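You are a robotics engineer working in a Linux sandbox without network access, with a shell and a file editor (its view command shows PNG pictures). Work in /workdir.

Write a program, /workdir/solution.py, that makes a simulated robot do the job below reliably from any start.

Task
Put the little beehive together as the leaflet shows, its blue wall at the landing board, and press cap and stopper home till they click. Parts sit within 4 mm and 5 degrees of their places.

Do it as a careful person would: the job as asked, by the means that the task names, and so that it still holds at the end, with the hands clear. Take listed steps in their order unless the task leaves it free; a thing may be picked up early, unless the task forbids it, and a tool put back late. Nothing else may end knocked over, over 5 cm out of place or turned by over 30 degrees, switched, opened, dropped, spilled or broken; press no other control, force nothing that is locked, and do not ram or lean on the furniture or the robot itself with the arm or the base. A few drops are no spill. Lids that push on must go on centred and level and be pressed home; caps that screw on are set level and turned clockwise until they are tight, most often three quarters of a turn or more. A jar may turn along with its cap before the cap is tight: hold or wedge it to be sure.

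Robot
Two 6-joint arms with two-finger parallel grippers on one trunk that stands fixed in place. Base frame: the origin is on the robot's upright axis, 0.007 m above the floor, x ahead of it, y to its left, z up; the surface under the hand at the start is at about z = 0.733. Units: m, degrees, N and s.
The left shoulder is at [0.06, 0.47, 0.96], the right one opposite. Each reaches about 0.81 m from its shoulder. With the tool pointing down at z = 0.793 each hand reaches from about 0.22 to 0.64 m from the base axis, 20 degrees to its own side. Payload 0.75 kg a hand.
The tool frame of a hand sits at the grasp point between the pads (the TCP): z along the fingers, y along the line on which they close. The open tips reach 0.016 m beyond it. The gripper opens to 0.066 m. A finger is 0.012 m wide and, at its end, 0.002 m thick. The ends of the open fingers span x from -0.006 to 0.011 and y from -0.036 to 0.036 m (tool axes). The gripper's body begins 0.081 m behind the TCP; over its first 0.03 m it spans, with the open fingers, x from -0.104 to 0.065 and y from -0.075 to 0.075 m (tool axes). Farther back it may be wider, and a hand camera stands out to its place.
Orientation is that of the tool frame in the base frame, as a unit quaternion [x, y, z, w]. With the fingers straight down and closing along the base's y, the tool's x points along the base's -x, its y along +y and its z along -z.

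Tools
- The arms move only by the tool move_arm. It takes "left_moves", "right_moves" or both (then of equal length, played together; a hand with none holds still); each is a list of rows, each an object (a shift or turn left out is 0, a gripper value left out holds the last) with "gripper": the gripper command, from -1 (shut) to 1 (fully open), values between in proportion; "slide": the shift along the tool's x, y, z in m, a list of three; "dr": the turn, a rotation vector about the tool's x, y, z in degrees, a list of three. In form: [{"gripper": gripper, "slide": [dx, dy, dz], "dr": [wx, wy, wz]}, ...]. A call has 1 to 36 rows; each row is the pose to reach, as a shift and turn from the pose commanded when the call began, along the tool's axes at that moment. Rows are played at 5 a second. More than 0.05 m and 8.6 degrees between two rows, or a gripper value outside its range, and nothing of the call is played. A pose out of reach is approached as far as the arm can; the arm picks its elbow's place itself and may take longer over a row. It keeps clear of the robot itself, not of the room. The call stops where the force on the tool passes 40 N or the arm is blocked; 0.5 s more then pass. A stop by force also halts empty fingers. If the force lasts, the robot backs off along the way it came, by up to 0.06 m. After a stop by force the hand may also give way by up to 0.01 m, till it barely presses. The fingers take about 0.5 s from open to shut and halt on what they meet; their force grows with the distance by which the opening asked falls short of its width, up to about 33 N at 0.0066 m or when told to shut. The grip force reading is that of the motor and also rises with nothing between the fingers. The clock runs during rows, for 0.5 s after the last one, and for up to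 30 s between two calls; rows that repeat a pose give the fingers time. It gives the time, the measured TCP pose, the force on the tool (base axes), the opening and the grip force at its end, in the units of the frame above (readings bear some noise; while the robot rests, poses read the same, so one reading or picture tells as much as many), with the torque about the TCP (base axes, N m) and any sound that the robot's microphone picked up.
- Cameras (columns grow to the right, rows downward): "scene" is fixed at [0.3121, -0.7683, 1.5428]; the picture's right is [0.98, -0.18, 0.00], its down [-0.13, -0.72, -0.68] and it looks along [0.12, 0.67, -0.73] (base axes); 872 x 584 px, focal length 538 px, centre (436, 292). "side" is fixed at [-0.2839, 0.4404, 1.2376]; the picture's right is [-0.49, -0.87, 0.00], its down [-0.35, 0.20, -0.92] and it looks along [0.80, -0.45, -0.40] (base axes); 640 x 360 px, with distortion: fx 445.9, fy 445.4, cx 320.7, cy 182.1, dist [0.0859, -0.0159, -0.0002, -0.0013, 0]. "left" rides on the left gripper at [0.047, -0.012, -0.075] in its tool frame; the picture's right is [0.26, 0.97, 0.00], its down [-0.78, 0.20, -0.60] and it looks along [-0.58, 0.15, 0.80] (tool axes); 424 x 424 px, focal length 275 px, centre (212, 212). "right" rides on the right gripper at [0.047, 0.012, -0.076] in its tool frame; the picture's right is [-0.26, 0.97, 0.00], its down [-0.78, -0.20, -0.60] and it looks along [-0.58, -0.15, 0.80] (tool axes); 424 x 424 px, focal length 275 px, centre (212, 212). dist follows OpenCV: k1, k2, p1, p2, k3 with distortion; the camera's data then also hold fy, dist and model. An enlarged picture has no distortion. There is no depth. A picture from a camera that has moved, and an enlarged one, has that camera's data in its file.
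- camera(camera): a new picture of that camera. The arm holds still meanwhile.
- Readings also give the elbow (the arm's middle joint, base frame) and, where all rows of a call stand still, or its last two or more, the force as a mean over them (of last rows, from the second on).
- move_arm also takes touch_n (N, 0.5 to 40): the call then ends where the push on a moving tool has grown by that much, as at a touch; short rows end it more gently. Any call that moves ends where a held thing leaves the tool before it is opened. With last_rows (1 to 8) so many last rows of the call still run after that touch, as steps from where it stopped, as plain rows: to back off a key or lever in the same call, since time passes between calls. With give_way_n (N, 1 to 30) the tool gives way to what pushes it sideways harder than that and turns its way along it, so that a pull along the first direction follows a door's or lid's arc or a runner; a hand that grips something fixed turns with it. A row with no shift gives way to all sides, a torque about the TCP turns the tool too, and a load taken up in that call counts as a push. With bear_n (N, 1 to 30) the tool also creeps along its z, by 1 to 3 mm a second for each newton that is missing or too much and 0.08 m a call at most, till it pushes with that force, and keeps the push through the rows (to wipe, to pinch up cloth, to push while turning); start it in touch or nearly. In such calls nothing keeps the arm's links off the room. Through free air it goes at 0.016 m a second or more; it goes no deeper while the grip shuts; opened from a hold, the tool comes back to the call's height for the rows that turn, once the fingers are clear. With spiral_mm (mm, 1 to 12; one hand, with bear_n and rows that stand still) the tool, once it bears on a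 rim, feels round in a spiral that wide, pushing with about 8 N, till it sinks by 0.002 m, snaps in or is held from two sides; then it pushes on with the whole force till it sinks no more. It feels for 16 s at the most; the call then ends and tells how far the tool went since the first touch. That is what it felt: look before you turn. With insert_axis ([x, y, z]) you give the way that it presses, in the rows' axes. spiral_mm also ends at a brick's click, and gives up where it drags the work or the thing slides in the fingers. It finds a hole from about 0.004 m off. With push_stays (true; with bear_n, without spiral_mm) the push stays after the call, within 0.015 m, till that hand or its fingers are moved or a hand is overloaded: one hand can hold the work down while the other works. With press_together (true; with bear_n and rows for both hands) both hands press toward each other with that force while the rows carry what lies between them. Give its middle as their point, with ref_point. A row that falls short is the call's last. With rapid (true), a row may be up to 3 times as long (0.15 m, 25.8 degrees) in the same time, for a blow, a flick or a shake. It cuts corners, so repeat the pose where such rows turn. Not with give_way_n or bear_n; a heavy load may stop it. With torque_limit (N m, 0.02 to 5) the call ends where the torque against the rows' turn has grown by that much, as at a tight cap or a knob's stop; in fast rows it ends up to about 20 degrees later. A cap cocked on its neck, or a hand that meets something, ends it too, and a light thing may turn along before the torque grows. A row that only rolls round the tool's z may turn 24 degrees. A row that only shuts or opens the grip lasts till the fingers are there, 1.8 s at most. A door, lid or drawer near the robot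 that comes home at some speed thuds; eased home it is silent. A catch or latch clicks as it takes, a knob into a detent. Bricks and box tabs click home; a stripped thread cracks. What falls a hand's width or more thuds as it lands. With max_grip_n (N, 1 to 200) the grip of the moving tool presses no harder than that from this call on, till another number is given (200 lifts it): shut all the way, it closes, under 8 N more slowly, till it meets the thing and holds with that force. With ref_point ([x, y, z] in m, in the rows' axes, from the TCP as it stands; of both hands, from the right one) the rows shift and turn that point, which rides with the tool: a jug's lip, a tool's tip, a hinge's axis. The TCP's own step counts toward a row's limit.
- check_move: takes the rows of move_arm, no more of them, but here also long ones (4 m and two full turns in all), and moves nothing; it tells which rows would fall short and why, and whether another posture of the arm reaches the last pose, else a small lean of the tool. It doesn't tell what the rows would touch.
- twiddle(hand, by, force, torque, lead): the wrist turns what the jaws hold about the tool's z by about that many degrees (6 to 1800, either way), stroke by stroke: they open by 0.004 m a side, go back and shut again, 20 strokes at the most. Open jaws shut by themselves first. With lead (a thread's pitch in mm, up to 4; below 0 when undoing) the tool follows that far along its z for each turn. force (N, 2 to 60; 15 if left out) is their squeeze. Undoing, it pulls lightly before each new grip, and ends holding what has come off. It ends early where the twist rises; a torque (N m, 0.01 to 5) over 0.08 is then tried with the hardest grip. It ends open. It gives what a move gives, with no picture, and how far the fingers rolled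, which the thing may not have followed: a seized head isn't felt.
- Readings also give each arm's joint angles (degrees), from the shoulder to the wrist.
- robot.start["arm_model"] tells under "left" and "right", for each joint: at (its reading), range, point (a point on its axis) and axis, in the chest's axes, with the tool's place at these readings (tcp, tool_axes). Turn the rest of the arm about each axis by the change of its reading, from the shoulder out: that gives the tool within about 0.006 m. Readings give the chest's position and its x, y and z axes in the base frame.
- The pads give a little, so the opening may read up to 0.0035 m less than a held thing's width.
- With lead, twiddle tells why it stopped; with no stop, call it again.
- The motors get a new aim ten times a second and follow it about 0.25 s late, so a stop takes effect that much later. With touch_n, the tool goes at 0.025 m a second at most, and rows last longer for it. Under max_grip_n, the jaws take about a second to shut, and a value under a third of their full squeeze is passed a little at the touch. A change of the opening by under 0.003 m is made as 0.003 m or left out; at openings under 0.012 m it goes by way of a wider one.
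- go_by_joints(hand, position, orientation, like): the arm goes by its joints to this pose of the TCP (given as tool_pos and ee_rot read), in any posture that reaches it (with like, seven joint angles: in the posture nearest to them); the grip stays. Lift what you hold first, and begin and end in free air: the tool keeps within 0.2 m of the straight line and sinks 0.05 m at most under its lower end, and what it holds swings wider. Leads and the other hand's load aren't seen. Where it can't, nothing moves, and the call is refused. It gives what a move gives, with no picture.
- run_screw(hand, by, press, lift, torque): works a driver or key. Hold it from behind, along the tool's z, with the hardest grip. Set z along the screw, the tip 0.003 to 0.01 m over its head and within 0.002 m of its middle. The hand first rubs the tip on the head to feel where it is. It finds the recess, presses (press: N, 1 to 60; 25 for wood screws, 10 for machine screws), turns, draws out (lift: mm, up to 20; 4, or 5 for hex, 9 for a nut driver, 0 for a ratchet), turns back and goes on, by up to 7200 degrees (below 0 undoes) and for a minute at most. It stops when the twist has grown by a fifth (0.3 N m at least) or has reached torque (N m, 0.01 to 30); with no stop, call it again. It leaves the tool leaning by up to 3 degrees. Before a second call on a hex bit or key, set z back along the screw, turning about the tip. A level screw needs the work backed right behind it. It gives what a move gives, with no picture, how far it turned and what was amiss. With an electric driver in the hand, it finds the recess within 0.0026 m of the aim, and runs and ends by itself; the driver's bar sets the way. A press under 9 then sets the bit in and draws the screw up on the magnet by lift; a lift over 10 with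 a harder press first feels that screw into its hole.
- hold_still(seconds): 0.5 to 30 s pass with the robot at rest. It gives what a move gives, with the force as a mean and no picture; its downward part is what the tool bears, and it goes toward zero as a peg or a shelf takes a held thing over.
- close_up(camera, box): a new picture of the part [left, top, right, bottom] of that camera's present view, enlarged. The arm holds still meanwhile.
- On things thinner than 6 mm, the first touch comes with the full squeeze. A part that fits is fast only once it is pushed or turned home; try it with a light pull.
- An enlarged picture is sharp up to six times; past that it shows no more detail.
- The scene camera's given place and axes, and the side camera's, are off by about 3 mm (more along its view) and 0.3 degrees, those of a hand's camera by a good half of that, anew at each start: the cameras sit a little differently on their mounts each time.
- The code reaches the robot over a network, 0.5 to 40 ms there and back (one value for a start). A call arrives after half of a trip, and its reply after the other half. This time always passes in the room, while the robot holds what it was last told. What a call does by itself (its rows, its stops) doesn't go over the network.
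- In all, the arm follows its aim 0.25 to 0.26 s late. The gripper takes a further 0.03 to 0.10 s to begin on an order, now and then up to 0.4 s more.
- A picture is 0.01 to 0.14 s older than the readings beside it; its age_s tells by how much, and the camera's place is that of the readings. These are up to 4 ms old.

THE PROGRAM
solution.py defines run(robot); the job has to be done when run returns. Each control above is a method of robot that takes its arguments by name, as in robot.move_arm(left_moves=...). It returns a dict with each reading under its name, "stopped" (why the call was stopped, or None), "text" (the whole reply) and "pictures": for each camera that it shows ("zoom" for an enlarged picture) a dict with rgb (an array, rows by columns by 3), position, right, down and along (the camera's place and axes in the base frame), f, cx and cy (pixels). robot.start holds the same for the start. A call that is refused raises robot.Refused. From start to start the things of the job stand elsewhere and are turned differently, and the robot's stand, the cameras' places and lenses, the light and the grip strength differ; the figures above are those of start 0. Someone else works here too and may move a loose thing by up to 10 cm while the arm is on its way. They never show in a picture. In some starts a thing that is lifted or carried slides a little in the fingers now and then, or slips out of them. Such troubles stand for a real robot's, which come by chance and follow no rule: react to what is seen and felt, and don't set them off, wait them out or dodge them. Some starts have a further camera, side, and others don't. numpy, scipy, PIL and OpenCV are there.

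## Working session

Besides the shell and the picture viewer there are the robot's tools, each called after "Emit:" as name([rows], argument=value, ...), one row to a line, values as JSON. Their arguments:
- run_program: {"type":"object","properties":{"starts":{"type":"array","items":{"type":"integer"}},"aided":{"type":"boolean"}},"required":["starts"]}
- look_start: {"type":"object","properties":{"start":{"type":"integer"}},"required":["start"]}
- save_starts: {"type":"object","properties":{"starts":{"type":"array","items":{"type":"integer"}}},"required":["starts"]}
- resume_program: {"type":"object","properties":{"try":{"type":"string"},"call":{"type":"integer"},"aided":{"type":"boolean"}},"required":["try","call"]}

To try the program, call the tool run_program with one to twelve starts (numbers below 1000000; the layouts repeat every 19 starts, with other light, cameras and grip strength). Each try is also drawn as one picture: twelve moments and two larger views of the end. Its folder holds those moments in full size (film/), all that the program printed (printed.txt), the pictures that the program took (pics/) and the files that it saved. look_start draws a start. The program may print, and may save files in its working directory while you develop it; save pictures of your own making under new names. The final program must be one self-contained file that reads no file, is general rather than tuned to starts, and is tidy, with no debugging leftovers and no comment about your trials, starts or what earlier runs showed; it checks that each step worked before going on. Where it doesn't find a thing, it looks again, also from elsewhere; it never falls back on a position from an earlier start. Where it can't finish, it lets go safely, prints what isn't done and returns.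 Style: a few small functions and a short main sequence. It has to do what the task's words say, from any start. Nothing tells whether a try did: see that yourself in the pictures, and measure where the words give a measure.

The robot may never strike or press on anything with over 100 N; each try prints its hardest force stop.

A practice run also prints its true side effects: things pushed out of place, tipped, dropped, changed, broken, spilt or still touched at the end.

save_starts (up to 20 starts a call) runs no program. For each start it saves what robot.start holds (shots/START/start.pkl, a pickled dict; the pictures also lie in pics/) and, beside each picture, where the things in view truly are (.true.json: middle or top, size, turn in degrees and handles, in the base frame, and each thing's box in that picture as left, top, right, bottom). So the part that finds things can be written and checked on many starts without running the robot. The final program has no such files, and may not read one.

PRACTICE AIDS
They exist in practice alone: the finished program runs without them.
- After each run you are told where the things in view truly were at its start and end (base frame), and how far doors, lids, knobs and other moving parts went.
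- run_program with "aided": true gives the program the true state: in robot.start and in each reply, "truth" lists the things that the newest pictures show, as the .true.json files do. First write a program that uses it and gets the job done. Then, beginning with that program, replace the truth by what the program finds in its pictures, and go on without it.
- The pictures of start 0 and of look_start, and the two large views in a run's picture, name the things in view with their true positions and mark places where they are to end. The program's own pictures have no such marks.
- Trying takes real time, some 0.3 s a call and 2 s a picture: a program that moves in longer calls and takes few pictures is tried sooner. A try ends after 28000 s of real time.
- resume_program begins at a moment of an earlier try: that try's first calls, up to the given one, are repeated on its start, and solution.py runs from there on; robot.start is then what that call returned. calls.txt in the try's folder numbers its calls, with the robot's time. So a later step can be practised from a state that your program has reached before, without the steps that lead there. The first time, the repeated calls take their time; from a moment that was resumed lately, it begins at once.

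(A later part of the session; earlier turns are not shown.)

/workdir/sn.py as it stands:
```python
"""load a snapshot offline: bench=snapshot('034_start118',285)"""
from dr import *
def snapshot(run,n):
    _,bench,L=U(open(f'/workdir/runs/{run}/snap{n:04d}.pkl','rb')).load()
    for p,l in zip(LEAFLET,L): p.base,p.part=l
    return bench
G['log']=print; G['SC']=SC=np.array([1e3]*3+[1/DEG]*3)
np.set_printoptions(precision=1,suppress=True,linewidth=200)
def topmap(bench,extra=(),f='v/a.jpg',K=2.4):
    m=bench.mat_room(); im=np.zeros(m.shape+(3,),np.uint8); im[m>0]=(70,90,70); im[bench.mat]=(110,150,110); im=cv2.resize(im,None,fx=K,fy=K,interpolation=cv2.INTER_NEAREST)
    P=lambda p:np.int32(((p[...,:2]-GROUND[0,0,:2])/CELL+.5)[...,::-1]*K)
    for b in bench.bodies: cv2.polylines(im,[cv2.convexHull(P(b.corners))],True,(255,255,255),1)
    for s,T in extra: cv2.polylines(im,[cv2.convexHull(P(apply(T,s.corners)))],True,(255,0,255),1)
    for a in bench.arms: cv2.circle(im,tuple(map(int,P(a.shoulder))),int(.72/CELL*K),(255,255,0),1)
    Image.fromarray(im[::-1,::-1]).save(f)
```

View /workdir/v/b.jpg

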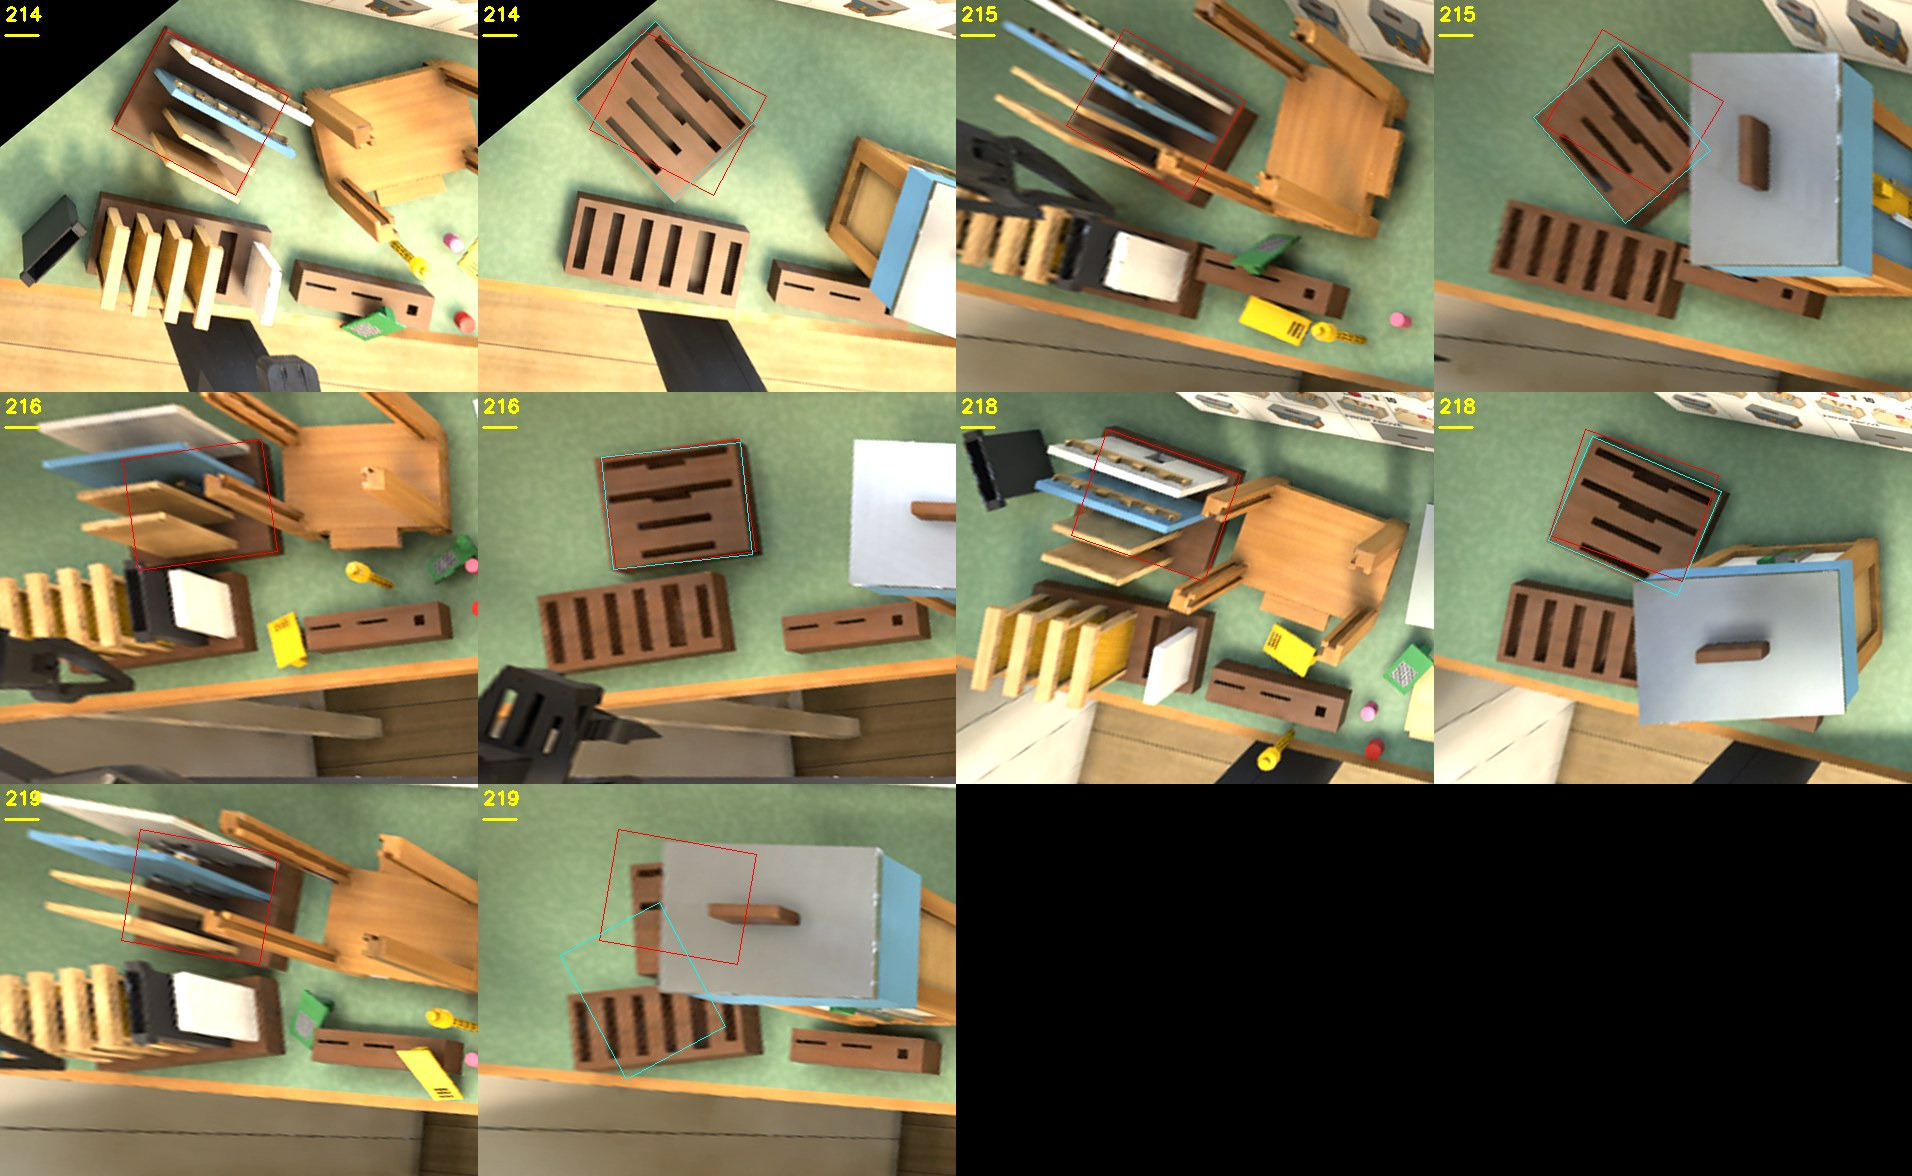

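View /workdir/v/a.jpg

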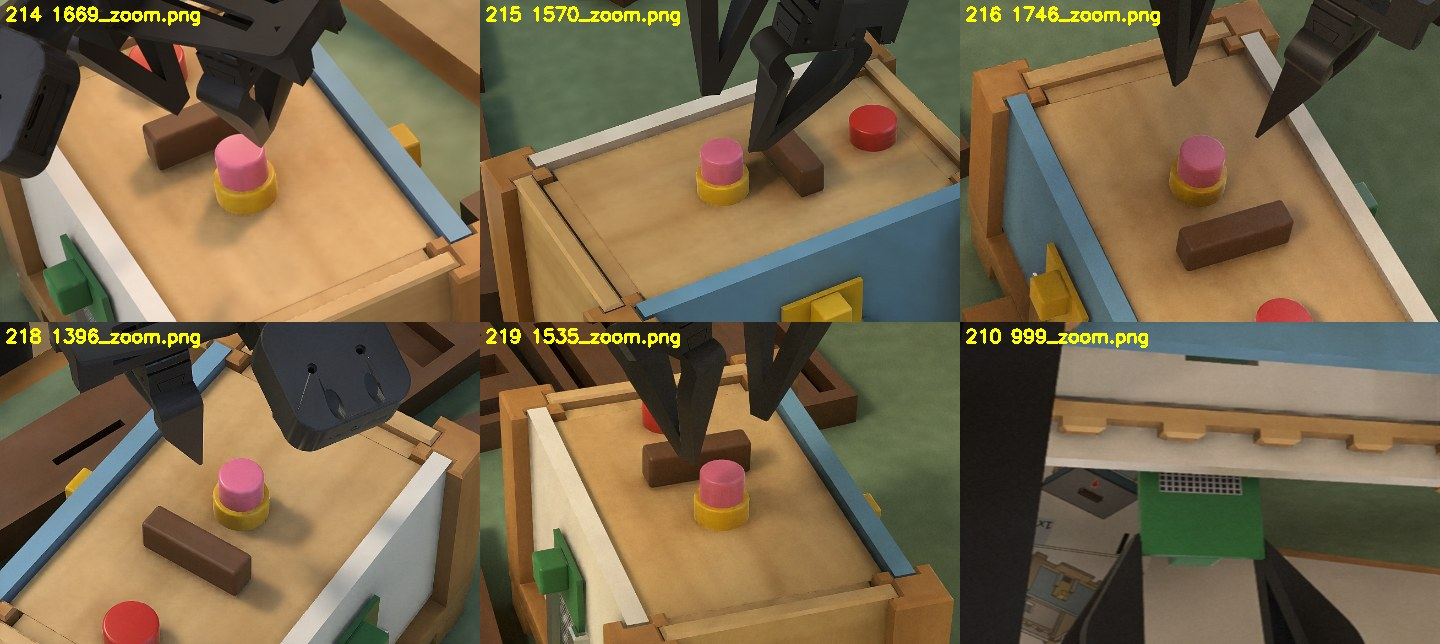

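```bash
cd /workdir && cat sl.py; cat exp/devkit.py; cat exp/go.py; cat exp/flat.py; ls -d runs/0[67]* | tr '\n' ' '
```

```text
"""offline: flat slab at random spots, ideal actions. python3 sl.py RUN:call ..."""
from sn import *
import time
G['log']=lambda *a:None
def fake_draw(bench,part,steps):
    hands = hand_attitudes(range(0, 51, 10), 20) @ shift(*-PINCH)
    for step in steps:
        course = unit(step[:3, 3]); rim = 1 / np.abs(course @ part.T[:3, :3] / (part.shape.high - part.shape.middle)).max()
        for aside in np.outer((0, 0.5 * rim, 0.85 * rim), course):
            top = top_of(part, aside)
            if np.isfinite(best_hand(bench, part, (top + 30 * MM * UP, top, apply(step, top)), hands, 0)[0]):
                part.T=step@part.T; return True
def spots_for(b,p,rng,n):
    taken=np.any([footprint(x.shape,[x.T]) for x in b.resting(p)],0); free=np.minimum(distances(taken),b.mat_room()-10)
    a,c=b.named('frame rack')[0].T[:3,3],b.floor.middle; out=[]
    while len(out)<n:
        q=a+(c-a)*rng.uniform(-.1,1.1)+rng.normal(0,.07,3)*[1,1,0]; q[2]=b.table.T[2,3]
        T=pose(q)@turn('z',rng.uniform(0,360))@shift(z=7.6)@turn('y',90)@pose(-p.shape.middle)
        if free[cells(apply(T,p.shape.corners))].min()>1 and free[cells(q)]>38: out.append(T)
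    return out
if __name__=='__main__':
  for a in sys.argv[1:]:
    run,n=a.split(':'); b=snapshot(run,int(n)); p=b.named('slab')[0]; p.base=None; rng=np.random.default_rng(1)
    for T in spots_for(b,p,rng,3):
        p.T=T; t=time.process_time(); out=[]; at=p.middle[:2]*1e3
        for k in range(5):
            plan,step=choose_tipping(b,p)
            if not plan: out.append('NOPLAN'); break
            if not plan.far: p.T=plan.poses[-1]; out.append('tipped at %s, pick %.1f'%(plan.stop.name,least_pick_cost(b,p))); break
            if not fake_draw(b,p,[step]): out.append('NOHAND'); break
            out.append('draw %.0f'%(np.linalg.norm(step[:3,3])*1e3))
        print(run,at,out,'cpu %.0f'%(time.process_time()-t),flush=True)
import pickle,time,os,sys,traceback
np.set_printoptions(precision=1,suppress=True,linewidth=220)
SC=np.array([1e3]*3+[1/DEG]*3)
_T0=time.time()
def log(*a):
    with open('log.txt','a') as f: __import__('builtins').print(f'[{PX.n if PX else 0} {time.time()-_T0:.0f}]',*a,file=f)
PX=None
class Proxy:
    def __init__(s,r,n=0): s.r=r; s.start=r.start; s.Refused=r.Refused; s.n=n; s.last=r.start
    def __getattr__(s,k):
        if k.startswith('__'): raise AttributeError(k)
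        def f(**kw):
            s.n+=1; o=getattr(s.r,k)(**kw)
            if 'clock' in o: s.last=o
            extra=[l for l in o['text'].split('\n') if l and 'joints allow' not in l and not l.startswith(('clock','left_','right_','chest','stops so far'))]
            if extra and (k not in('camera','close_up') or 'heard' in o['text']): log(k,extra)
            return o
        return f
NAMES={'hive floor':'floor','blue front wall':'blue wall','white back wall':'white wall','end wall':'end wall','yellow entrance slide':'yellow slide','green vent slide':'green slide','comb frame':'frame','black feeder':'feeder','sugar slab':'slab','crown board':'crown board','queen cage':'cage','hive roof':'roof'}
def from_truth(bench,TT):
    B=[]
    for t in TT:
        n=NAMES[t['name']]; S=SHAPES[n]
        B.append(Body(n,S,pose(t['centre'])@turn('z',t['yaw'])@turn('x',-90 if t['tilt']==90 else t['tilt'])@pose(-S.middle)))
    g=lambda n:[b for b in B if b.name==n][0]
    wr=Body('wall rack',SHAPES['wall rack'],g('blue wall').T@shift(z=-6)); fr=Body('frame rack',SHAPES['frame rack'],g('slab').T@shift(z=-6))
    bench.table.T=shift(z=g('floor').T[2,3]/MM)
    for b in B:
        if 'wall' in b.name: b.base=wr
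        if b.name in('frame','slab','feeder') and b.T[2,3]>bench.table.T[2,3]+0.003: b.base=fr
    bench.bodies=B+[wr,fr]
def overlay(view,bodies,others=(),k=1,spacing=4):
    im=cv2.resize(view.rgb,None,fx=k,fy=k,interpolation=cv2.INTER_CUBIC)
    px=visible_edges(view,bodies,others,spacing)[1]
    for p in (px+0.5)*k-0.5: cv2.circle(im,(int(p[0]*16),int(p[1]*16)),8,(255,0,255),-1,cv2.LINE_AA,4)
    return im
_shoot,_look=Bench.shoot,Bench.look
SHOTS=[]
def shoot_(s,*a,**k):
    v=_shoot(s,*a,**k); SHOTS.append(v); return v
def slim(v): return dict(rgb=cv2.imencode('.png',v.rgb)[1],T=v.T,f=v.f,c=v.centre,cast=v.cast)
def look_(s,part,*a,**k):
    SHOTS.clear(); b4={o:o.T for o in s.arms}; P={b:b.T for b in s.bodies}; t=time.process_time()
    sup=_look(s,part,*a,**k)
    log('look',part.name,'%.2f/%d'%sup[part],'moved',offset(P[part],part.T)*SC,*[f'{o.side} {offset(b4[o],o.T)*SC}' for o in s.arms if np.abs(offset(b4[o],o.T)*SC).max()>0.5],len(SHOTS),'views','all %.2f'%(sum(a*n for a,n in sup.values())/max(1,sum(n for a,n in sup.values()))),'cpu %.1f'%(time.process_time()-t))
    rb=[b for arm in s.arms for b in arm.bodies()]
    pickle.dump(dict(views=[slim(v) for v in SHOTS],bodies=[(b.name,b.T,P[b]) for b in s.bodies],part=s.bodies.index(part),robot=[(b.name,b.T) for b in rb],truth=PX.last.get('truth')),open(f'look{PX.n:04d}.pkl','wb'))
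    return sup
Bench.shoot,Bench.look=shoot_,look_
_settle=Arm.settle
def settle_(s,T,*a,**k):
    n=PX.n; r=_settle(s,T,*a,**k); log('settle',s.side,PX.n-n,'calls miss %.2f'%r,offset(s.T,T)*SC); return r
Arm.settle=settle_
class _P(pickle.Pickler):
    def persistent_id(s,o):
        if isinstance(o,Proxy): return 'robot'
        if isinstance(o,Shape): return next((k for k,v in {**SHAPES,'TABLE':TABLE}.items() if v is o))
        if isinstance(o,type) and globals().get(o.__name__) is o: return 'class '+o.__name__
class _U(pickle.Unpickler):
    def persistent_load(s,k): return PX if k=='robot' else globals()[k[6:]] if k.startswith('class ') else {**SHAPES,'TABLE':TABLE}[k]
def snap(bench,tag=''):
    log('SNAP',tag,'call',PX.n,'clock',PX.last['clock']); _P(open(f'snap{PX.n:04d}.pkl','wb')).dump((PX.n,bench,[(p.base,p.part) for p in LEAFLET]))
def begin(robot,resume=None):
    global PX
    PX=Proxy(robot)
    if resume:
        PX.n,bench,L=_U(open(resume,'rb')).load()
        for p,l in zip(LEAFLET,L): p.base,p.part=l
        return bench
    return Bench(PX)
def state(arm,tag,T=None): log(tag,arm.side,'gap %.1f'%arm.gap,'F',arm.force,'grip',PX.last[arm.side+'_grasp_force'],'' if T is None else offset(arm.T,T)*SC)
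_find=Search.go_on
def find(s,owner,view):
    t=time.process_time(); m=_find(s,owner,view); b=s.body
    log('find',b.name,owner.side,m,'%.2f'%s.merit,b.middle*1e3,'%.0f'%heading(b.T),'tilt %.0f'%(np.arccos(np.clip(b.T[2,2],-1,1))/DEG),'cpu %.1f'%(time.process_time()-t)); return m
Search.go_on=find
_glance=Bench.glance
def dump(s,P=None,part=0):
    rb=[b for arm in s.arms for b in arm.bodies()]
    pickle.dump(dict(views=[slim(v) for v in SHOTS],bodies=[(b.name,b.T,(P or {}).get(b,b.T)) for b in s.bodies],part=part,robot=[(b.name,b.T) for b in rb],truth=PX.last.get('truth')),open(f'look{PX.n:04d}.pkl','wb'))
def glance_(s,o):
    SHOTS.clear(); b4=getattr(o,'T',None); v=_glance(s,o)
    log('glance',o.side,'' if b4 is None else offset(b4,o.T)*SC); dump(s); return v
Bench.glance=glance_
def _wrap(name,fmt):
    f=globals()[name]
    def g(*a,**k):
        log(name.upper(),*fmt(*a,**k)); return f(*a,**k)
    globals()[name]=g
def _gd(G): return f'at {apply(G,PINCH*MM)*1e3} z {G[:3,2]} y {G[:3,1]}'
_wrap('pinch',lambda b,arm,part,k,lean=0:(arm.side,part.name,'lean %d'%lean,_gd(G:=grasps_of(part.name).askew(lean)[k]),grasps_of(part.name).spans(lean)[k],'q',backward(arm.shoulder,part.T@G)/DEG))
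_wrap('seize',lambda arm,part,at:(arm.side,'gap %.1f'%arm.gap))
_wrap('set_in',lambda b,arm,pl:(arm.side,pl.name,_gd(arm.hold)))
def lay_truth(bench):
    from_truth(bench,PX.start['truth']); F=pickle.load(open('/workdir/v/floors.pkl','rb')); n=min(F,key=lambda k:np.linalg.norm(F[k]-bench.named('floor')[0].middle))
    for k,T in pickle.load(open('/workdir/v/lay.pkl','rb'))[n].items(): bench.bodies.append(Body(k,SHAPES[k],T))
_follow=Arm.follow
def follow_(s,postures,gap=None,free=True):
    d=dict(side=s.side,q0=s.q.copy(),aim0=s.aim,postures=np.array(postures),bands=s.friction.bands.copy(),free=free,held=s.held and s.held.name,sh=s.shoulder)
    r=_follow(s,postures,gap,free)
    d.update(n=PX.n,q1=s.q.copy(),aim=s.aim,ja=PX.last.get(s.side+'_joint angles'),F=s.force)
    with open('follow.pkl','ab') as f: pickle.dump(d,f)
    return r
Arm.follow=follow_
RES=None
UPTO=17
_run,_Bench,_fill,_survey=run,Bench,fill,survey
_wrap('set_aside',lambda b,p,*s:(p.name,)); _wrap('recover',lambda b:()); _wrap('touch_top',lambda b,a,p,t,*r:(p.name,t[:,2]))
_print=print
def print(*a):
    log('PRINT',*a); _print(str(a[0])[:90])
    if isinstance(a[0],Exception) and not isinstance(a[0],Trouble): log('CRASH',traceback.format_exc()); _print('CRASH')
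def fill(bench,place):
    if place.part: return
    snap(bench,f'FILL {LEAFLET.index(place)} {place.name}'); _fill(bench,place)
def run(robot):
    bench=begin(robot,RES)
    try:
        if RES or persist(bench,survey):
            for place in LEAFLET[:UPTO]:
                if not persist(bench,fill,place): break
        snap(bench,'TIDY')
        for step in (empty_hands,put_rack_back,stand_back): persist(bench,step)
        snap(bench,'END')
        print('missing %s'%[p.name for p in LEAFLET if not p.part][:3])
    except Exception: log('CRASH',traceback.format_exc()); snap(bench,'crash'); raise
_print=print
def print(*a): log('PRINT',*a); _print(str(a[0])[:90])
_wrap('touch_top',lambda b,a,p,t,*r:(p.name,t[:,2])); _wrap('recover',lambda b:())
def grab(bench,part):
    if part not in bench.bodies: raise Trouble('lost')
    if part.base in bench.arms: return
    snap(bench,'GRAB'); bring_part(bench,part); confirm(bench,part,scale=3)
    picks={a:pick_costs(bench,a,part) for a in bench.arms}; arm=min(bench.arms,key=lambda a:picks[a][0].min()); c,l=picks[arm]
    if not np.isfinite(c.min()): bench.urgency*=2; raise Trouble('no grasp')
    bench.urgency=1
    park(bench,bench.other(arm)); take(bench,arm,part,c.argmin(),l[c.argmin()])
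def tries(bench,f,*a):
    for k in range(3):
        try:
            if k: recover(bench)
            f(bench,*a); return True
        except (Trouble,bench.robot.Refused) as e: print(e)
def drop(bench,part,rng):
    arm=part.base; taken=np.any([footprint(b.shape,[b.T]) for b in bench.resting()],0); free=np.minimum(distances(taken),bench.mat_room()-10)
    P=GROUND[(free>45)&(GROUND[...,0]>.27)]; P=P[rng.permutation(len(P))[:3000]]
    S=np.array([pose(p)@bench.table.T@shift(z=60)@turn('z',rng.uniform(0,360))@turn('x',rng.uniform(20,35)) for p in P])
    tools=S@turn('y',180)@shift(z=-part.shape.radius*1400)
    q=backward(arm.shoulder,tools); c=strain(q)-np.minimum(free[cells(P)],80)/8+rng.random(len(P))*2; k=np.argsort(c)[:60]; k=k[clearance(bench,arm,q[k])>.015][0]
    travel(bench,arm,tools[k]); arm.held=None; arm.grip(50); bench.lose(part); arm.glide(shift(z=30)@arm.T); park(bench,arm); take_stock(bench)
def run(robot):
    bench=begin(robot); survey(bench); rng=np.random.default_rng(int(abs(robot.start['left_tool_pos'][0])*1e4))
    part=min(bench.named(['end wall','end wall','slab'][rng.integers(3)]),key=lambda b:b.middle[0])
    try:
        for n in range(3):
            if 0:
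                print('FILLED %s'%tries(bench,fill,[p for p in LEAFLET if p.name=='end wall'][0])); break
            if not tries(bench,grab,part): break
            print('HELD %d %s'%(n,part.name))
            if n<2: drop(bench,part,rng)
    except Exception: log('CRASH',traceback.format_exc()); snap(bench,'crash'); raise
_send=Arm.send; _haul=Arm.haul; CH=[0]; IMS=[]
def send(s,aims,gap=None):
    if not CH[0] or len(aims)<18: return _send(s,aims,gap)
    out=[]; IMS.append([])
    for k in range(0,len(aims),5):
        _send(s,aims[k:k+5]); r=PX.camera(camera=s.side); tip=apply(s.T,PINCH*MM); IMS[-1].append(cv2.resize(r['pictures'][s.side]['rgb'],(200,200),interpolation=cv2.INTER_AREA))
        out.append('%s %s'%([x['tilt'] for x in r['truth'] if x['name'] in('end wall','sugar slab') and np.linalg.norm(x['centre']-tip)<.12 and x['tilt']],[round(x['centre'][2]*1e3) for x in r['truth'] if x['name'] in('end wall','sugar slab') and np.linalg.norm(x['centre']-tip)<.12 and x['tilt']]))
    log('VAR',*out); pickle.dump([np.hstack(i) for i in IMS],open('ims.pkl','wb'))
def haul(*a,**k):
    CH[0]='step' in k
    try: return _haul(*a,**k)
    finally: CH[0]=0
#Arm.send=send; Arm.haul=haul
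runs/060_start1 runs/060_start2 runs/060_start4 runs/060_start6 runs/060_start9 runs/061_start3 runs/061_start4 runs/061_start5 runs/061_start7 runs/061_start8 runs/062_start178 runs/062_start179 runs/062_start180 runs/062_start181 runs/062_start182 runs/062_start183 runs/062_start184 runs/063_start182 runs/064_start185 runs/064_start186 runs/064_start187 runs/064_start188 runs/064_start189 runs/064_start190 runs/064_start191 runs/065_start185 runs/065_start192 runs/065_start193 runs/065_start194 runs/065_start195 runs/065_start196 runs/065_start197 runs/066_start185 runs/066_start192 runs/066_start195 runs/066_start198 runs/066_start199 runs/066_start200 runs/066_start201 runs/067_start1 runs/068_start198 runs/069_start185 runs/069_start192 runs/069_start195 runs/069_start199 runs/069_start200 runs/069_start201 runs/070_start202 runs/070_start203 runs/070_start204 runs/070_start205 runs/070_start206 runs/070_start207 runs/071_start203 runs/071_start207 runs/072_start208 runs/072_start209 runs/072_start210 runs/072_start211 runs/072_start212 runs/072_start213 runs/074_start210 runs/075_start210 runs/076_start210 runs/077_start210 runs/078_start210 runs/079_start214 runs/079_start215 runs/079_start216 runs/079_start217 runs/079_start218 runs/079_start219 
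```

```bash
cd /workdir && cat src/b_parts.py src/i_grasps.py
```

```text
# ---------------------------------------------------------------- the parts (millimetres)

COLOURS = {  # brightness against the mat, log(red / green), log(blue / green), and their spreads
    "mat": (0.0, -0.10, -0.27, 0.5, 0.06, 0.08), "oak": (-0.1, 0.36, -0.54, 0.4, 0.08, 0.17),
    "pine": (0.3, 0.25, -0.42, 0.4, 0.07, 0.13), "blue": (-0.1, -0.23, 0.07, 0.4, 0.14, 0.11),
    "white": (0.4, 0.08, -0.13, 0.4, 0.07, 0.10), "brown": (-0.6, 0.32, -0.30, 0.35, 0.11, 0.12),
    "yellow": (0.0, 0.27, -1.15, 0.6, 0.14, 0.42), "green": (-0.1, -0.42, -0.42, 0.4, 0.18, 0.16),
    "red": (-0.3, 0.95, -0.18, 0.5, 0.40, 0.15), "pink": (0.1, 0.58, 0.11, 0.5, 0.20, 0.10),
    "zinc": (0.3, 0.03, -0.04, 0.45, 0.08, 0.12), "black": (-1.0, 0.09, -0.13, 0.5, 0.10, 0.19),
    "mesh": (-0.1, 0.08, -0.12, 0.8, 0.08, 0.10), "hole": (-0.9, 0.05, -0.35, 0.6, 0.16, 0.25),
    "bore": (-0.6, 0.62, 0.10, 0.5, 0.20, 0.10), "robot": (-0.7, 0.07, -0.10, 0.5, 0.08, 0.10),
}
PAINTS, HUES = list(COLOURS), np.float32(list(COLOURS.values()))
SIGNS = list(itertools.product((-1, 1), (-1, 1)))


def floor_shape():
    solids = [box(115, 77, (16, 30), "oak"), box(50, (-104, -77), (22, 30), "oak")]
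    solids += [box((80 * s, 110 * s), 77, (0, 16), "oak") for s in (-1, 1)]
    post = (((92.9, 115), (54.9, 77)), ((87, 115), (68.2, 77)), ((106.2, 115), (49, 77)), ((87, 95.8), (49, 57.8)))
    solids += [box(np.multiply(x, sx), np.multiply(y, sy), (30, 135), "oak", 1.5) for sx, sy in SIGNS for x, y in post]
    return Shape(solids)


def long_wall_shape(paint):
    """The notched ledge is on the +y side, the rails for a slide on the -y side."""
    solids = [box(92.5, 5, (0, 105), paint), box(86, (5, 13), (78.3, 86.8), "pine")]
    solids += [box((max(x - 7.5, -86), min(x + 7.5, 86)), (5, 13), (86.8, 93.6), "pine", 2)
               for x in 35 * (np.arange(6) - 2.5)]
    for s in (-1, 1):
        solids += [box((22.4 * s, 28.4 * s), (-13, -5), (1.1, 48.5), "zinc"),
                   box((17 * s, 28.4 * s), (-13, -9), (1.1, 48.5), "zinc")]
    return Shape(solids)


def frame_shape():
    bars = [box(7.9, (40 * s, 46 * s), (0, 76.4), "pine") for s in (-1, 1)]
    return Shape([box(9.5, 56.5, (76.4, 85), "pine"), box(7.9, 46, (0, 6), "pine"), box(1.5, 40, (6, 76.4), "yellow"), *bars])


def feeder_shape():
    solids = [box(12, 46, (0, 3), "black")]
    for s in (-1, 1):
        solids += [box((9.5 * s, 12 * s), 46, (0, 85), "black"), box(12, (43 * s, 46 * s), (0, 85), "black"),
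                   box(9.4, (46 * s, 56.5 * s), (76.4, 85), "black")]
    return Shape(solids)


def wall_rack_shape():
    """Only the nearest pocket is hollow, for a finger to go in."""
    wood = ((105.2, (-82.4, 65)), (105.2, (-103.4, -94)), ((55.3, 105.2), (-94, -82.4)), ((-105.2, -55.3), (-94, -82.4)))
    pockets = ((55.3, (-52.1, -40.5)), (93.3, 5.8), (29.2, (-13.8, 0)), (93.3, (44.3, 55.9)), (29.2, (36.3, 50)))
    return Shape([*(box(x, y, (0, 20), "brown") for x, y in wood), *(box(x, y, (19, 20.02), "hole") for x, y in pockets)])


def slide_shape(paint, *openings):
    return Shape([box(22, (-3, 0), (0, 80), paint), box(7.5, (-17.6, -3), (64, 79.7), paint),
                  *(box(x, (-3.02, 0.02), z, look) for x, z, look in openings)])


SHAPES = {
    "floor": floor_shape(),
    "blue wall": long_wall_shape("blue"),
    "white wall": long_wall_shape("white"),
    "end wall": Shape([plate(54.5, 5, 105, "pine", 1.5)]),
    "yellow slide": slide_shape("yellow", *((12, (z, z + 4), "hole") for z in (4, 10, 16))),
    "green slide": slide_shape("green", (15, (11, 47), "mesh")),
    "feeder": feeder_shape(),
    "slab": Shape([plate(7.6, 39, 76, "white", 2)]),
    "frame": frame_shape(),
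    "crown board": Shape([box(95, 48, (0, 4.7), "pine"), box(86, 57, (0, 4.7), "pine"),
                          box((13.2, 26.6), 25.7, (4.7, 22.7), "brown", 1),
                          disc(7, (4, 4.72), "mat", -17.5), disc(9.1, (4, 4.72), "mat", 70)]),
    "cage": Shape([disc(6.4, (0, 51.5), "yellow", taper=1.3), disc(13.1, (51.5, 62.3), "yellow"), disc(5.9, (62.3, 70), "yellow")]),
    "stopper": Shape([disc(8.8, (0, 4.7), "red", taper=1.1), disc(12.5, (4.7, 17.2), "red", bevel=1)]),
    "cap": Shape([disc(10.6, (0, 14), "pink", bevel=1), disc(6.6, (-0.02, 1), "bore")]),
    "roof": Shape([box(126, 88, (44.5, 47.5), "zinc"), box(123.3, 85.4, (0, 44.5), "blue"),
                   box(39.5, 7.6, (47.5, 67.3), "brown", 1)]),
    "wall rack": wall_rack_shape(),
    "holder": Shape([box(100, 24.5, (0, 25.5), "brown"), box((62.5, 77.5), 7.5, (20, 25.52), "hole"),
                     *(box((x - 23, x + 23), (3.2, 7.8), (20, 25.52), "hole") for x in (-68, 2))]),
    "frame rack": Shape([box((-244.3, 18), 58, (0, 20), "brown")]),
}
STANDS = ("floor", "wall rack", "frame rack", "holder")
HIVE = Shape([box(115, 82, (0, 135), "oak")])
STOCK = {
    "wall rack": [("white wall", shift(0, 50.1, 6)), ("blue wall", shift(0, 0, 6)),
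                  ("end wall", shift(0, -46.3, 6)), ("end wall", shift(0, -88.2, 6))],
    "frame rack": [("slab", shift(0, 0, 6)), *(("frame", shift(-93.1 - 44.1 * k, 0, 6)) for k in range(4))],
}
SLOTS = {  # where else parts may be stowed
    "frame rack": [("feeder", shift(-46, 0, 6))],
    "holder": [*(("cage", shift(x, 0, 6)) for x in (-70, 70)),
               *((name, shift(x, 0, 6) @ turn("z", yaw) @ shift(y=7))
                 for name in ("yellow slide", "green slide") for x in (-68, 0, 68) for yaw in (0, 180))],
}
LONG_WALL_PINCHES = [("y", 10, grid((-70, -35, 0, 35, 70), 0, 95) + grid((-78, 78), 0, (20, 60)))]
SLIDE_PINCHES = [("x", 15, grid(0, (-9, -12.5), 70)), ("x", 44, grid(0, -5.5, (45, 68)) + grid(0, -2.5, 74) + grid(0, -1.5, (12, 40))),
                 ("y", 3, grid((-15, 15), -1.5, (27, 54))), ("z", 15.7, grid(0, -9, 72))]
PINCHES = {  # the axis along which the fingers close, the width between them (none to push) and the points between their tips
    "floor": [(axis, 28, grid((-101, 101), (-63, 63), 118)) for axis in "xy"],
    "wall rack": [("y", 9.4, grid((-40, 0, 40), -98.7, 11)),
                  ("round", 0, grid((-70, 0, 70), (-116, 78), 8) + grid((-118, 118), (-75, -19, 37), 8)
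                   + grid((-68, 68), 0, 25) + grid((-30, 30), (-88.2, -46.3), 25))],
    "blue wall": LONG_WALL_PINCHES, "white wall": LONG_WALL_PINCHES,
    "end wall": [("y", 10, grid((-40, -20, 0, 20, 40), 0, 90) + grid((-42, 42), 0, (24, 55, 72)))],
    "yellow slide": SLIDE_PINCHES, "green slide": SLIDE_PINCHES,
    "feeder": [("x", 24, grid(0, (-34, -17, 0, 17, 34), 78) + grid(0, (-34, 34), (14, 45)))],
    "slab": [("x", 15.2, grid(0, (-27, -13, 0, 13, 27), 67.5) + grid(0, (-27, 27), (12, 38)))],
    "frame": [("x", 19, grid(0, (-40, -20, 0, 20, 40), 74)), ("x", 15.8, grid(0, (-39, 39), (12, 45)))],
    "crown board": [("x", 13.4, grid(19.9, (-15, 0, 15), 12)), ("z", 4.7, grid((-60, -10), (-44, 44), 2.35))],
    "cage": [("round", 26.2, grid(0, 0, 57)), ("round", 12.8, grid(0, 0, 25))],
    "stopper": [("round", 25, grid(0, 0, 11))],
    "cap": [("round", 21.2, grid(0, 0, 7))],
    "roof": [("y", 15.2, grid((-28, -14, 0, 14, 28), 0, 55))],
}
LEDGE_PINCHES = [("z", 8.5, grid((-35, 0, 35), 8, 82.5)), ("x", 56.8, grid(0, -8, 40))]
SHALLOW_PINCHES = {  # for parts that lie flat
    "blue wall": LEDGE_PINCHES, "white wall": LEDGE_PINCHES,
    "feeder": [("z", 8.6, grid((-2, 2), (-53, 53), 80.7)), ("y", 3, grid(0, (-44.5, 44.5), 80))],
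    "frame": [("z", 8.6, grid((-4.5, 4.5), (-28, 0, 28), 80.7)), ("y", 6, grid((-4, 4), (-43, 43), (20, 50)))],
}
HEFT = {"floor": 4.5, "wall rack": 4, "blue wall": 1.2, "white wall": 1.2, "end wall": 0.7, "feeder": 0.7, "slab": 1.0,
        "frame": 0.5, "crown board": 0.7, "roof": 3.0}  # newtons; the other parts weigh next to nothing
# ---------------------------------------------------------------- choosing grasps

LIFT, HOVER = 24, 12
HAND_OVER_COST = 3.0
CLOSING = {"x": [turn("z", 90)], "y": [np.eye(4)], "z": [turn("x", 90)], "round": [turn("z", a) for a in range(0, 180, 30)]}


class Grasps:
    """All the ways to pinch a shape: tool poses in its frame, with the widths between the fingers."""

    def __init__(self, name):
        options = [(shift(*point) @ axes, turn("y", tilt) @ turn("z", flip) @ shift(*-PINCH), width, price)
                   for pinches, price in ((PINCHES, 0), (SHALLOW_PINCHES, 4))
                   for axis, width, points in pinches.get(name, ()) for point in points for axes in CLOSING[axis]
                   for tilt in range(0, 360, 15) for flip in (0, 180)]
        at, tool, width, price = map(np.array, zip(*options))
        self.model = Body(name, SHAPES[name], np.eye(4))
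        free = self.fits(at @ tool, width)
        self.at, self.tool, self.width, self.price = at[free], tool[free], width[free], price[free]
        self.T = self.at @ self.tool

    def fits(self, tools, widths):
        return room(placed(tools, hand_balls(widths + 4)), [self.model]) > 0.4 * MM

    def askew(self, degrees):
        """The same grasps with the fingers leaning against the faces that they pinch."""
        tools = self.tool.copy()
        tools[:, 1, 3] -= 6 * MM * tools[:, 2, 2] * np.sin(degrees * DEG)
        return self.at @ turn("x", degrees) @ tools

    @functools.cache
    def spans(self, degrees):
        """The widths that leaning fingers have to get round; infinite where they would reach too deep."""
        spans = np.full(len(self.T), np.inf)
        for extra in range(15, -1, -3):
            spans = np.where(self.fits(self.askew(degrees), self.width + extra), self.width + extra, spans)
        return np.where((self.width > 0) | (degrees == 0), spans, np.inf)

    def beside(self, hold, width):
        """The cost of each grasp as a second one, while another hand has this hold."""
        coarse = np.r_[0, 1, 5, 8, 11, 13:22, 22, 23, 27, 30, 33, 35:len(hand_balls(0))]
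        if not hasattr(self, "balls"):
            self.balls = placed(self.T, hand_balls(self.width + 12)[:, coarse]).astype(np.float32)
        gap = room_between(placed(hold, hand_balls(width + 12)[coarse]).astype(np.float32), self.balls) / MM
        facing = np.maximum(-self.T[:, :3, 2] @ hold[:3, 2], 0)
        return np.where(gap > 6, (np.maximum(18 - gap, 0) / 9) ** 2 + 2 * facing ** 2 + self.price, np.inf)

    def slippage_cost(self, hold):
        """The cost of a hold for having crept away from the places that are good to pinch."""
        away = np.linalg.norm(self.at[:, :3, 3] - apply(hold, PINCH * MM), axis=1).min() / MM
        return min(0.5 * max(away - 3, 0) ** 2, 12)

    def pairs(self):
        return np.array([self.beside(T, width) for T, width in zip(self.T, self.width)])


grasps_of = functools.cache(Grasps)


def twist_cost(part, holds, tools):
    """How hard its weight twists a part between the fingers."""
    lever = (inv(holds) @ np.r_[part.shape.centre, 1])[..., :3] - PINCH * MM
    torque = np.cross(lever, tools[..., 2, :3]) * HEFT.get(part.name, 0.15)
    return ((torque / [0.12, 0.05, 0.12]) ** 2).sum(-1)


def miss_cost(part):
    """The cost of each grasp for being like one that has failed on this part."""
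    holds = grasps_of(part.name).T
    return sum(5 * np.exp(-(((holds - miss) * [1.5, 1.5, 1.5, 40]) ** 2).sum((1, 2))) for miss in part.misses)


def nearness_cost(balls, bodies):
    """The cost of each set of balls for coming near the bodies."""
    spare = room(balls * [1, 1, 1, 1.1], bodies, 8 * MM) / MM
    return np.where(spare > -1.5, ((8 - spare) / 4.5) ** 2, np.inf)


def tightness(bench, arm, part, tools, gaps, lifted=False):
    """The cost of stacks of tool poses (way point, grasp): for strain, and for coming near other things."""
    q = backward(arm.shoulder, tools)
    cost = strain(q).max(0) + np.where(np.ptp(q, axis=0).max(1) < 80 * DEG, 0, np.inf)
    k = np.nonzero(np.isfinite(cost))[0]
    if len(k):
        cost[k] += burden(arm.shoulder, q[:, k], lifted * HEFT.get(part.name, 0)).max(0)
        hands = hand_balls(gaps[k])
        balls = np.array([arm_balls(arm.shoulder, postures[k], hands) for postures in q])
        cost[k] += (nearness_cost(balls, bench.obstacles(part)) + np.interp(bench.overhang(balls), (0.02, 0.1), (0, 2))).max(0)
    return cost


def leans(part):
    """By how much the fingers may lean against the faces that they pinch, each with its cost."""
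    if racked(part):  # a wall that is cocked in its pocket would lift the rack along
        return [(degrees, (degrees / 10) ** 2) for degrees in sorted(range(-21, 22, 3), key=abs) if abs(lean_of(part) + degrees) < 10.5]
    most = 35 if part.name in ("wall rack", "roof") else 10 if part.T[2, 2] > 0.99 else 25
    return [(degrees, (degrees / 8) ** 2) for degrees in sorted(range(-most, most + 1, 5), key=abs)]


def pick_costs(bench, arm, part, lift=LIFT, options=None):
    """For each grasp the cost of taking the part with it, and by how much the fingers have to lean."""
    grasps = grasps_of(part.name)
    cost, lean = np.full(len(grasps.T), np.inf), np.zeros(len(grasps.T))
    for degrees, price in options or leans(part):
        k = np.nonzero((cost > price + 2) & (grasps.spans(degrees) < 60))[0]
        tools = part.T @ grasps.askew(degrees)[k]
        way = np.array([tools, tools @ shift(z=-20), tools @ shift(z=-50), shift(z=lift) @ tools])
        new = tightness(bench, arm, part, way, grasps.spans(degrees)[k] + 8, lift > 0) + price
        new += twist_cost(part, grasps.T[k], tools) * (lift > 0) + 0.5 * (1 + tools[:, 2, 2])
        lean[k], cost[k] = np.where(new < cost[k], degrees, lean[k]), np.minimum(new, cost[k])
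    return cost + grasps.price + miss_cost(part), lean


def least_pick_cost(bench, part):
    return min(pick_costs(bench, arm, part)[0].min() for arm in bench.arms)


def face_arms(bench, part):
    """Takes a round part that is hard to get at as turned the way that suits its grasps best."""
    if PINCHES[part.name][0][0] == "round" and not part.base and least_pick_cost(bench, part) > 3:
        found = []
        for part.T in [part.T @ turn("z", degrees) for degrees in range(0, 90, 6)]:
            found.append((least_pick_cost(bench, part), part.T))
        part.T = min(found, key=first)[1]


def slant_cost(part, holds, seat):
    """How ill these holds suit pushing the part straight down into its seat."""
    tools = seat @ holds
    aside = (tools @ np.r_[PINCH * MM, 1])[:, :2] - apply(seat, part.shape.middle)[:2]
    blind = ("slide" in part.name) & ((holds @ np.r_[LENS * MM, 1])[:, 1] > -20 * MM)  # the wall would hide the rails
    return 6 * (1 + tools[:, 2, 2]) + (aside ** 2).sum(1) / (25 * MM) ** 2 + twist_cost(part, holds, tools) + 7 * blind


def place_costs(bench, arm, part, place, holds, widths):
    """For each hold the cost of setting the part in its place, and the best of the place's equal seats."""
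    costs = []
    for seat in place.poses():
        tools = shift(z=place.drop) @ seat @ holds
        cost = slant_cost(part, holds, seat) * (1 if place.base else 0.2)
        k = np.nonzero(cost < 12)[0]
        rise = place.entry - place.drop
        way = np.array([tools, tools @ shift(z=-30), shift(z=rise / 2) @ tools, shift(z=rise + HOVER) @ tools,
                        shift(z=place.entry + HOVER) @ seat @ place.stand_off @ holds])
        cost[cost >= 12] = np.inf
        cost[k] += tightness(bench, arm, part, way[:, k], widths[k] + 5, True)
        costs.append(cost)
    return np.min(costs, 0), np.argmin(costs, 0)


def onward_costs(bench, part, place, hand_overs):
    """For each arm and grasp the cost of getting the part to its place with at most so many hand-overs."""
    grasps = grasps_of(part.name)
    direct = {arm: place_costs(bench, arm, part, place, grasps.T, grasps.width)[0] for arm in bench.arms}
    costs = direct
    for _ in range(hand_overs):
        costs = {arm: np.minimum(direct[arm], HAND_OVER_COST + (grasps.pairs + costs[bench.other(arm)]).min(1))
                 for arm in bench.arms}
    return costs


def hand_attitudes(tilts, step):
    """Attitudes of a tool that leans from straight down by these angles, to all sides and rolled all round."""
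    return np.array([turn("z", yaw) @ turn("y", 180 - tilt) @ turn("z", roll - yaw)
                     for tilt in tilts for yaw in range(0, 360, step if tilt else 360) for roll in range(0, 360, step)])


@functools.cache
def meeting_poses():
    """Poses of a tool between the shoulders, high over the table."""
    attitudes = hand_attitudes((0, 22, 45, 68, 90), 30)
    return np.vstack([pose(position) @ attitudes for position in grid((0.33, 0.42, 0.5), (-0.1, 0, 0.1), (0.98, 1.08))])


def plan_meeting(bench, giver, onward):
    """The taker's best grasp for a hand-over, with the pose at which the giver holds the part out."""
    part, taker = giver.held, bench.other(giver)
    grasps, best = grasps_of(part.name), (np.inf, None, None)
    giving = strain(backward(giver.shoulder, meeting_poses())) + twist_cost(part, giver.hold, meeting_poses())
    middles = meeting_poses() @ inv(giver.hold) @ np.r_[part.shape.middle, 1]
    giving += np.interp(bench.mat_room()[cells(middles)], (0, 80), (2.5, 0)) + 3 * np.maximum(middles[:, 2] - 0.9, 0)
    tools, giving = meeting_poses()[giving < 6], giving[giving < 6]
    costs = grasps.beside(giver.hold, giver.gap) + onward + miss_cost(part)
    for k in np.argsort(costs)[:40]:
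        if costs[k] + 0.5 >= best[0]:
            break
        takes = tools @ inv(giver.hold) @ grasps.T[k]
        q = backward(taker.shoulder, np.array([takes, takes @ shift(z=-55)]))
        total = costs[k] + giving + strain(q).max(0) + twist_cost(part, grasps.T[k], takes)
        total += 0.3 * strain(backward(giver.shoulder, tools @ shift(z=-45))) + 99 * (np.ptp(q, axis=0).max(1) > 1)
        few = np.argsort(total)[:12]
        a = giver.balls(backward(giver.shoulder, tools[few]))
        b = taker.balls(q[0, few], grasps.width[k])
        free = (room(np.hstack([a, b]), bench.obstacles()) > 0.03) & (room_between(a[:, -12:], b[:, -12:]) > 0.03)
        for j in few[free][:1]:
            best = min(best, (total[j], k, tools[j]), key=first)
    if best[0] > 90:
        part.misses.append(giver.hold)
        raise Trouble(f"the {part.name} cannot be passed to the other hand")
    return best[1:]


class Place:
    """Where a part goes: one of several equal seats, on the hive's floor or on the table.

    Heights over the seat (mm): at entry the part reaches the hive, at mouth the fit gets close, at drop it is let go.
    """

    def __init__(self, name, seats, entry, mouth=0, drop=0, clicks=False):
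        self.name, self.seats, self.entry, self.mouth, self.drop, self.clicks = name, seats, entry, mouth, drop, clicks
        slide = "slide" in name  # a slide comes down well clear of its wall, and then with its foot along it
        self.stand_off, self.lean = shift(y=-14 * slide), shift(y=0.6 * slide) @ turn("x", 1.5 * slide)
        self.base, self.part = None, None  # the floor that it is on, and the part that has been set in it
        corners = SHAPES[name].corners
        self.feet = corners[np.abs(corners[:, 2] / MM - (76.4 if name in ("feeder", "frame") else 0)) < 1]

    def poses(self):
        return [seat if self.base is None else self.base.T @ seat for seat in self.seats]

    def holds(self, part):
        """Whether the part sits in one of the seats; a round one may be turned any way, and the slab is loose in its feeder."""
        axes, slack = slice(2 if len(self.seats) > 2 else 0, 3), (9 if self.name == "slab" else 3.8) * MM
        return any(np.linalg.norm(apply(seat, part.shape.middle) - part.middle) < slack
                   and (apply(part.T, self.feet) - apply(seat, self.feet))[:, 2].max() < 1.1 * slack
                   and np.linalg.norm((seat - part.T)[:3, axes], axis=0).max() < 4.8 * DEG for seat in self.poses())


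def ways(count, seat):
    return [seat @ turn("z", 360 * k / count) for k in range(count)]


FRONT, BACK = shift(0, -63, 30), shift(0, 63, 30) @ turn("z", 180)
LEAFLET = [
    Place("white wall", [BACK], 105, 105), Place("blue wall", [FRONT], 105, 105),
    *(Place("end wall", ways(2, shift(x, 0, 30) @ turn("z", 90)), 105, 105) for x in (-101, 101)),
    Place("yellow slide", [FRONT @ shift(y=-5.5)], 48, 48, drop=28),
    Place("green slide", [BACK @ shift(y=-5.5)], 48, 48, drop=28),
    Place("feeder", ways(2, shift(70, 0, 40.4)), 95, 18.6),
    Place("slab", ways(2, shift(70, 0, 43.4)), 82, 82, drop=18),
    *(Place("frame", ways(2, shift(x, 0, 40.4)), 95, 18.6) for x in (-70, 35, -35, 0)),
    Place("crown board", [shift(0, 0, 125.4)], 10, 10),
    Place("cage", ways(12, shift(-17.5, 0, 78.6)), 52, 52),
    Place("stopper", ways(12, shift(70, 0, 125.4)), 4.7, 4.7, clicks=True),
    Place("cap", ways(12, shift(-17.5, 0, 141)), 8, 8, clicks=True),
    Place("roof", ways(2, shift(0, 0, 122.5)), 32.5, 12.5),
]
```

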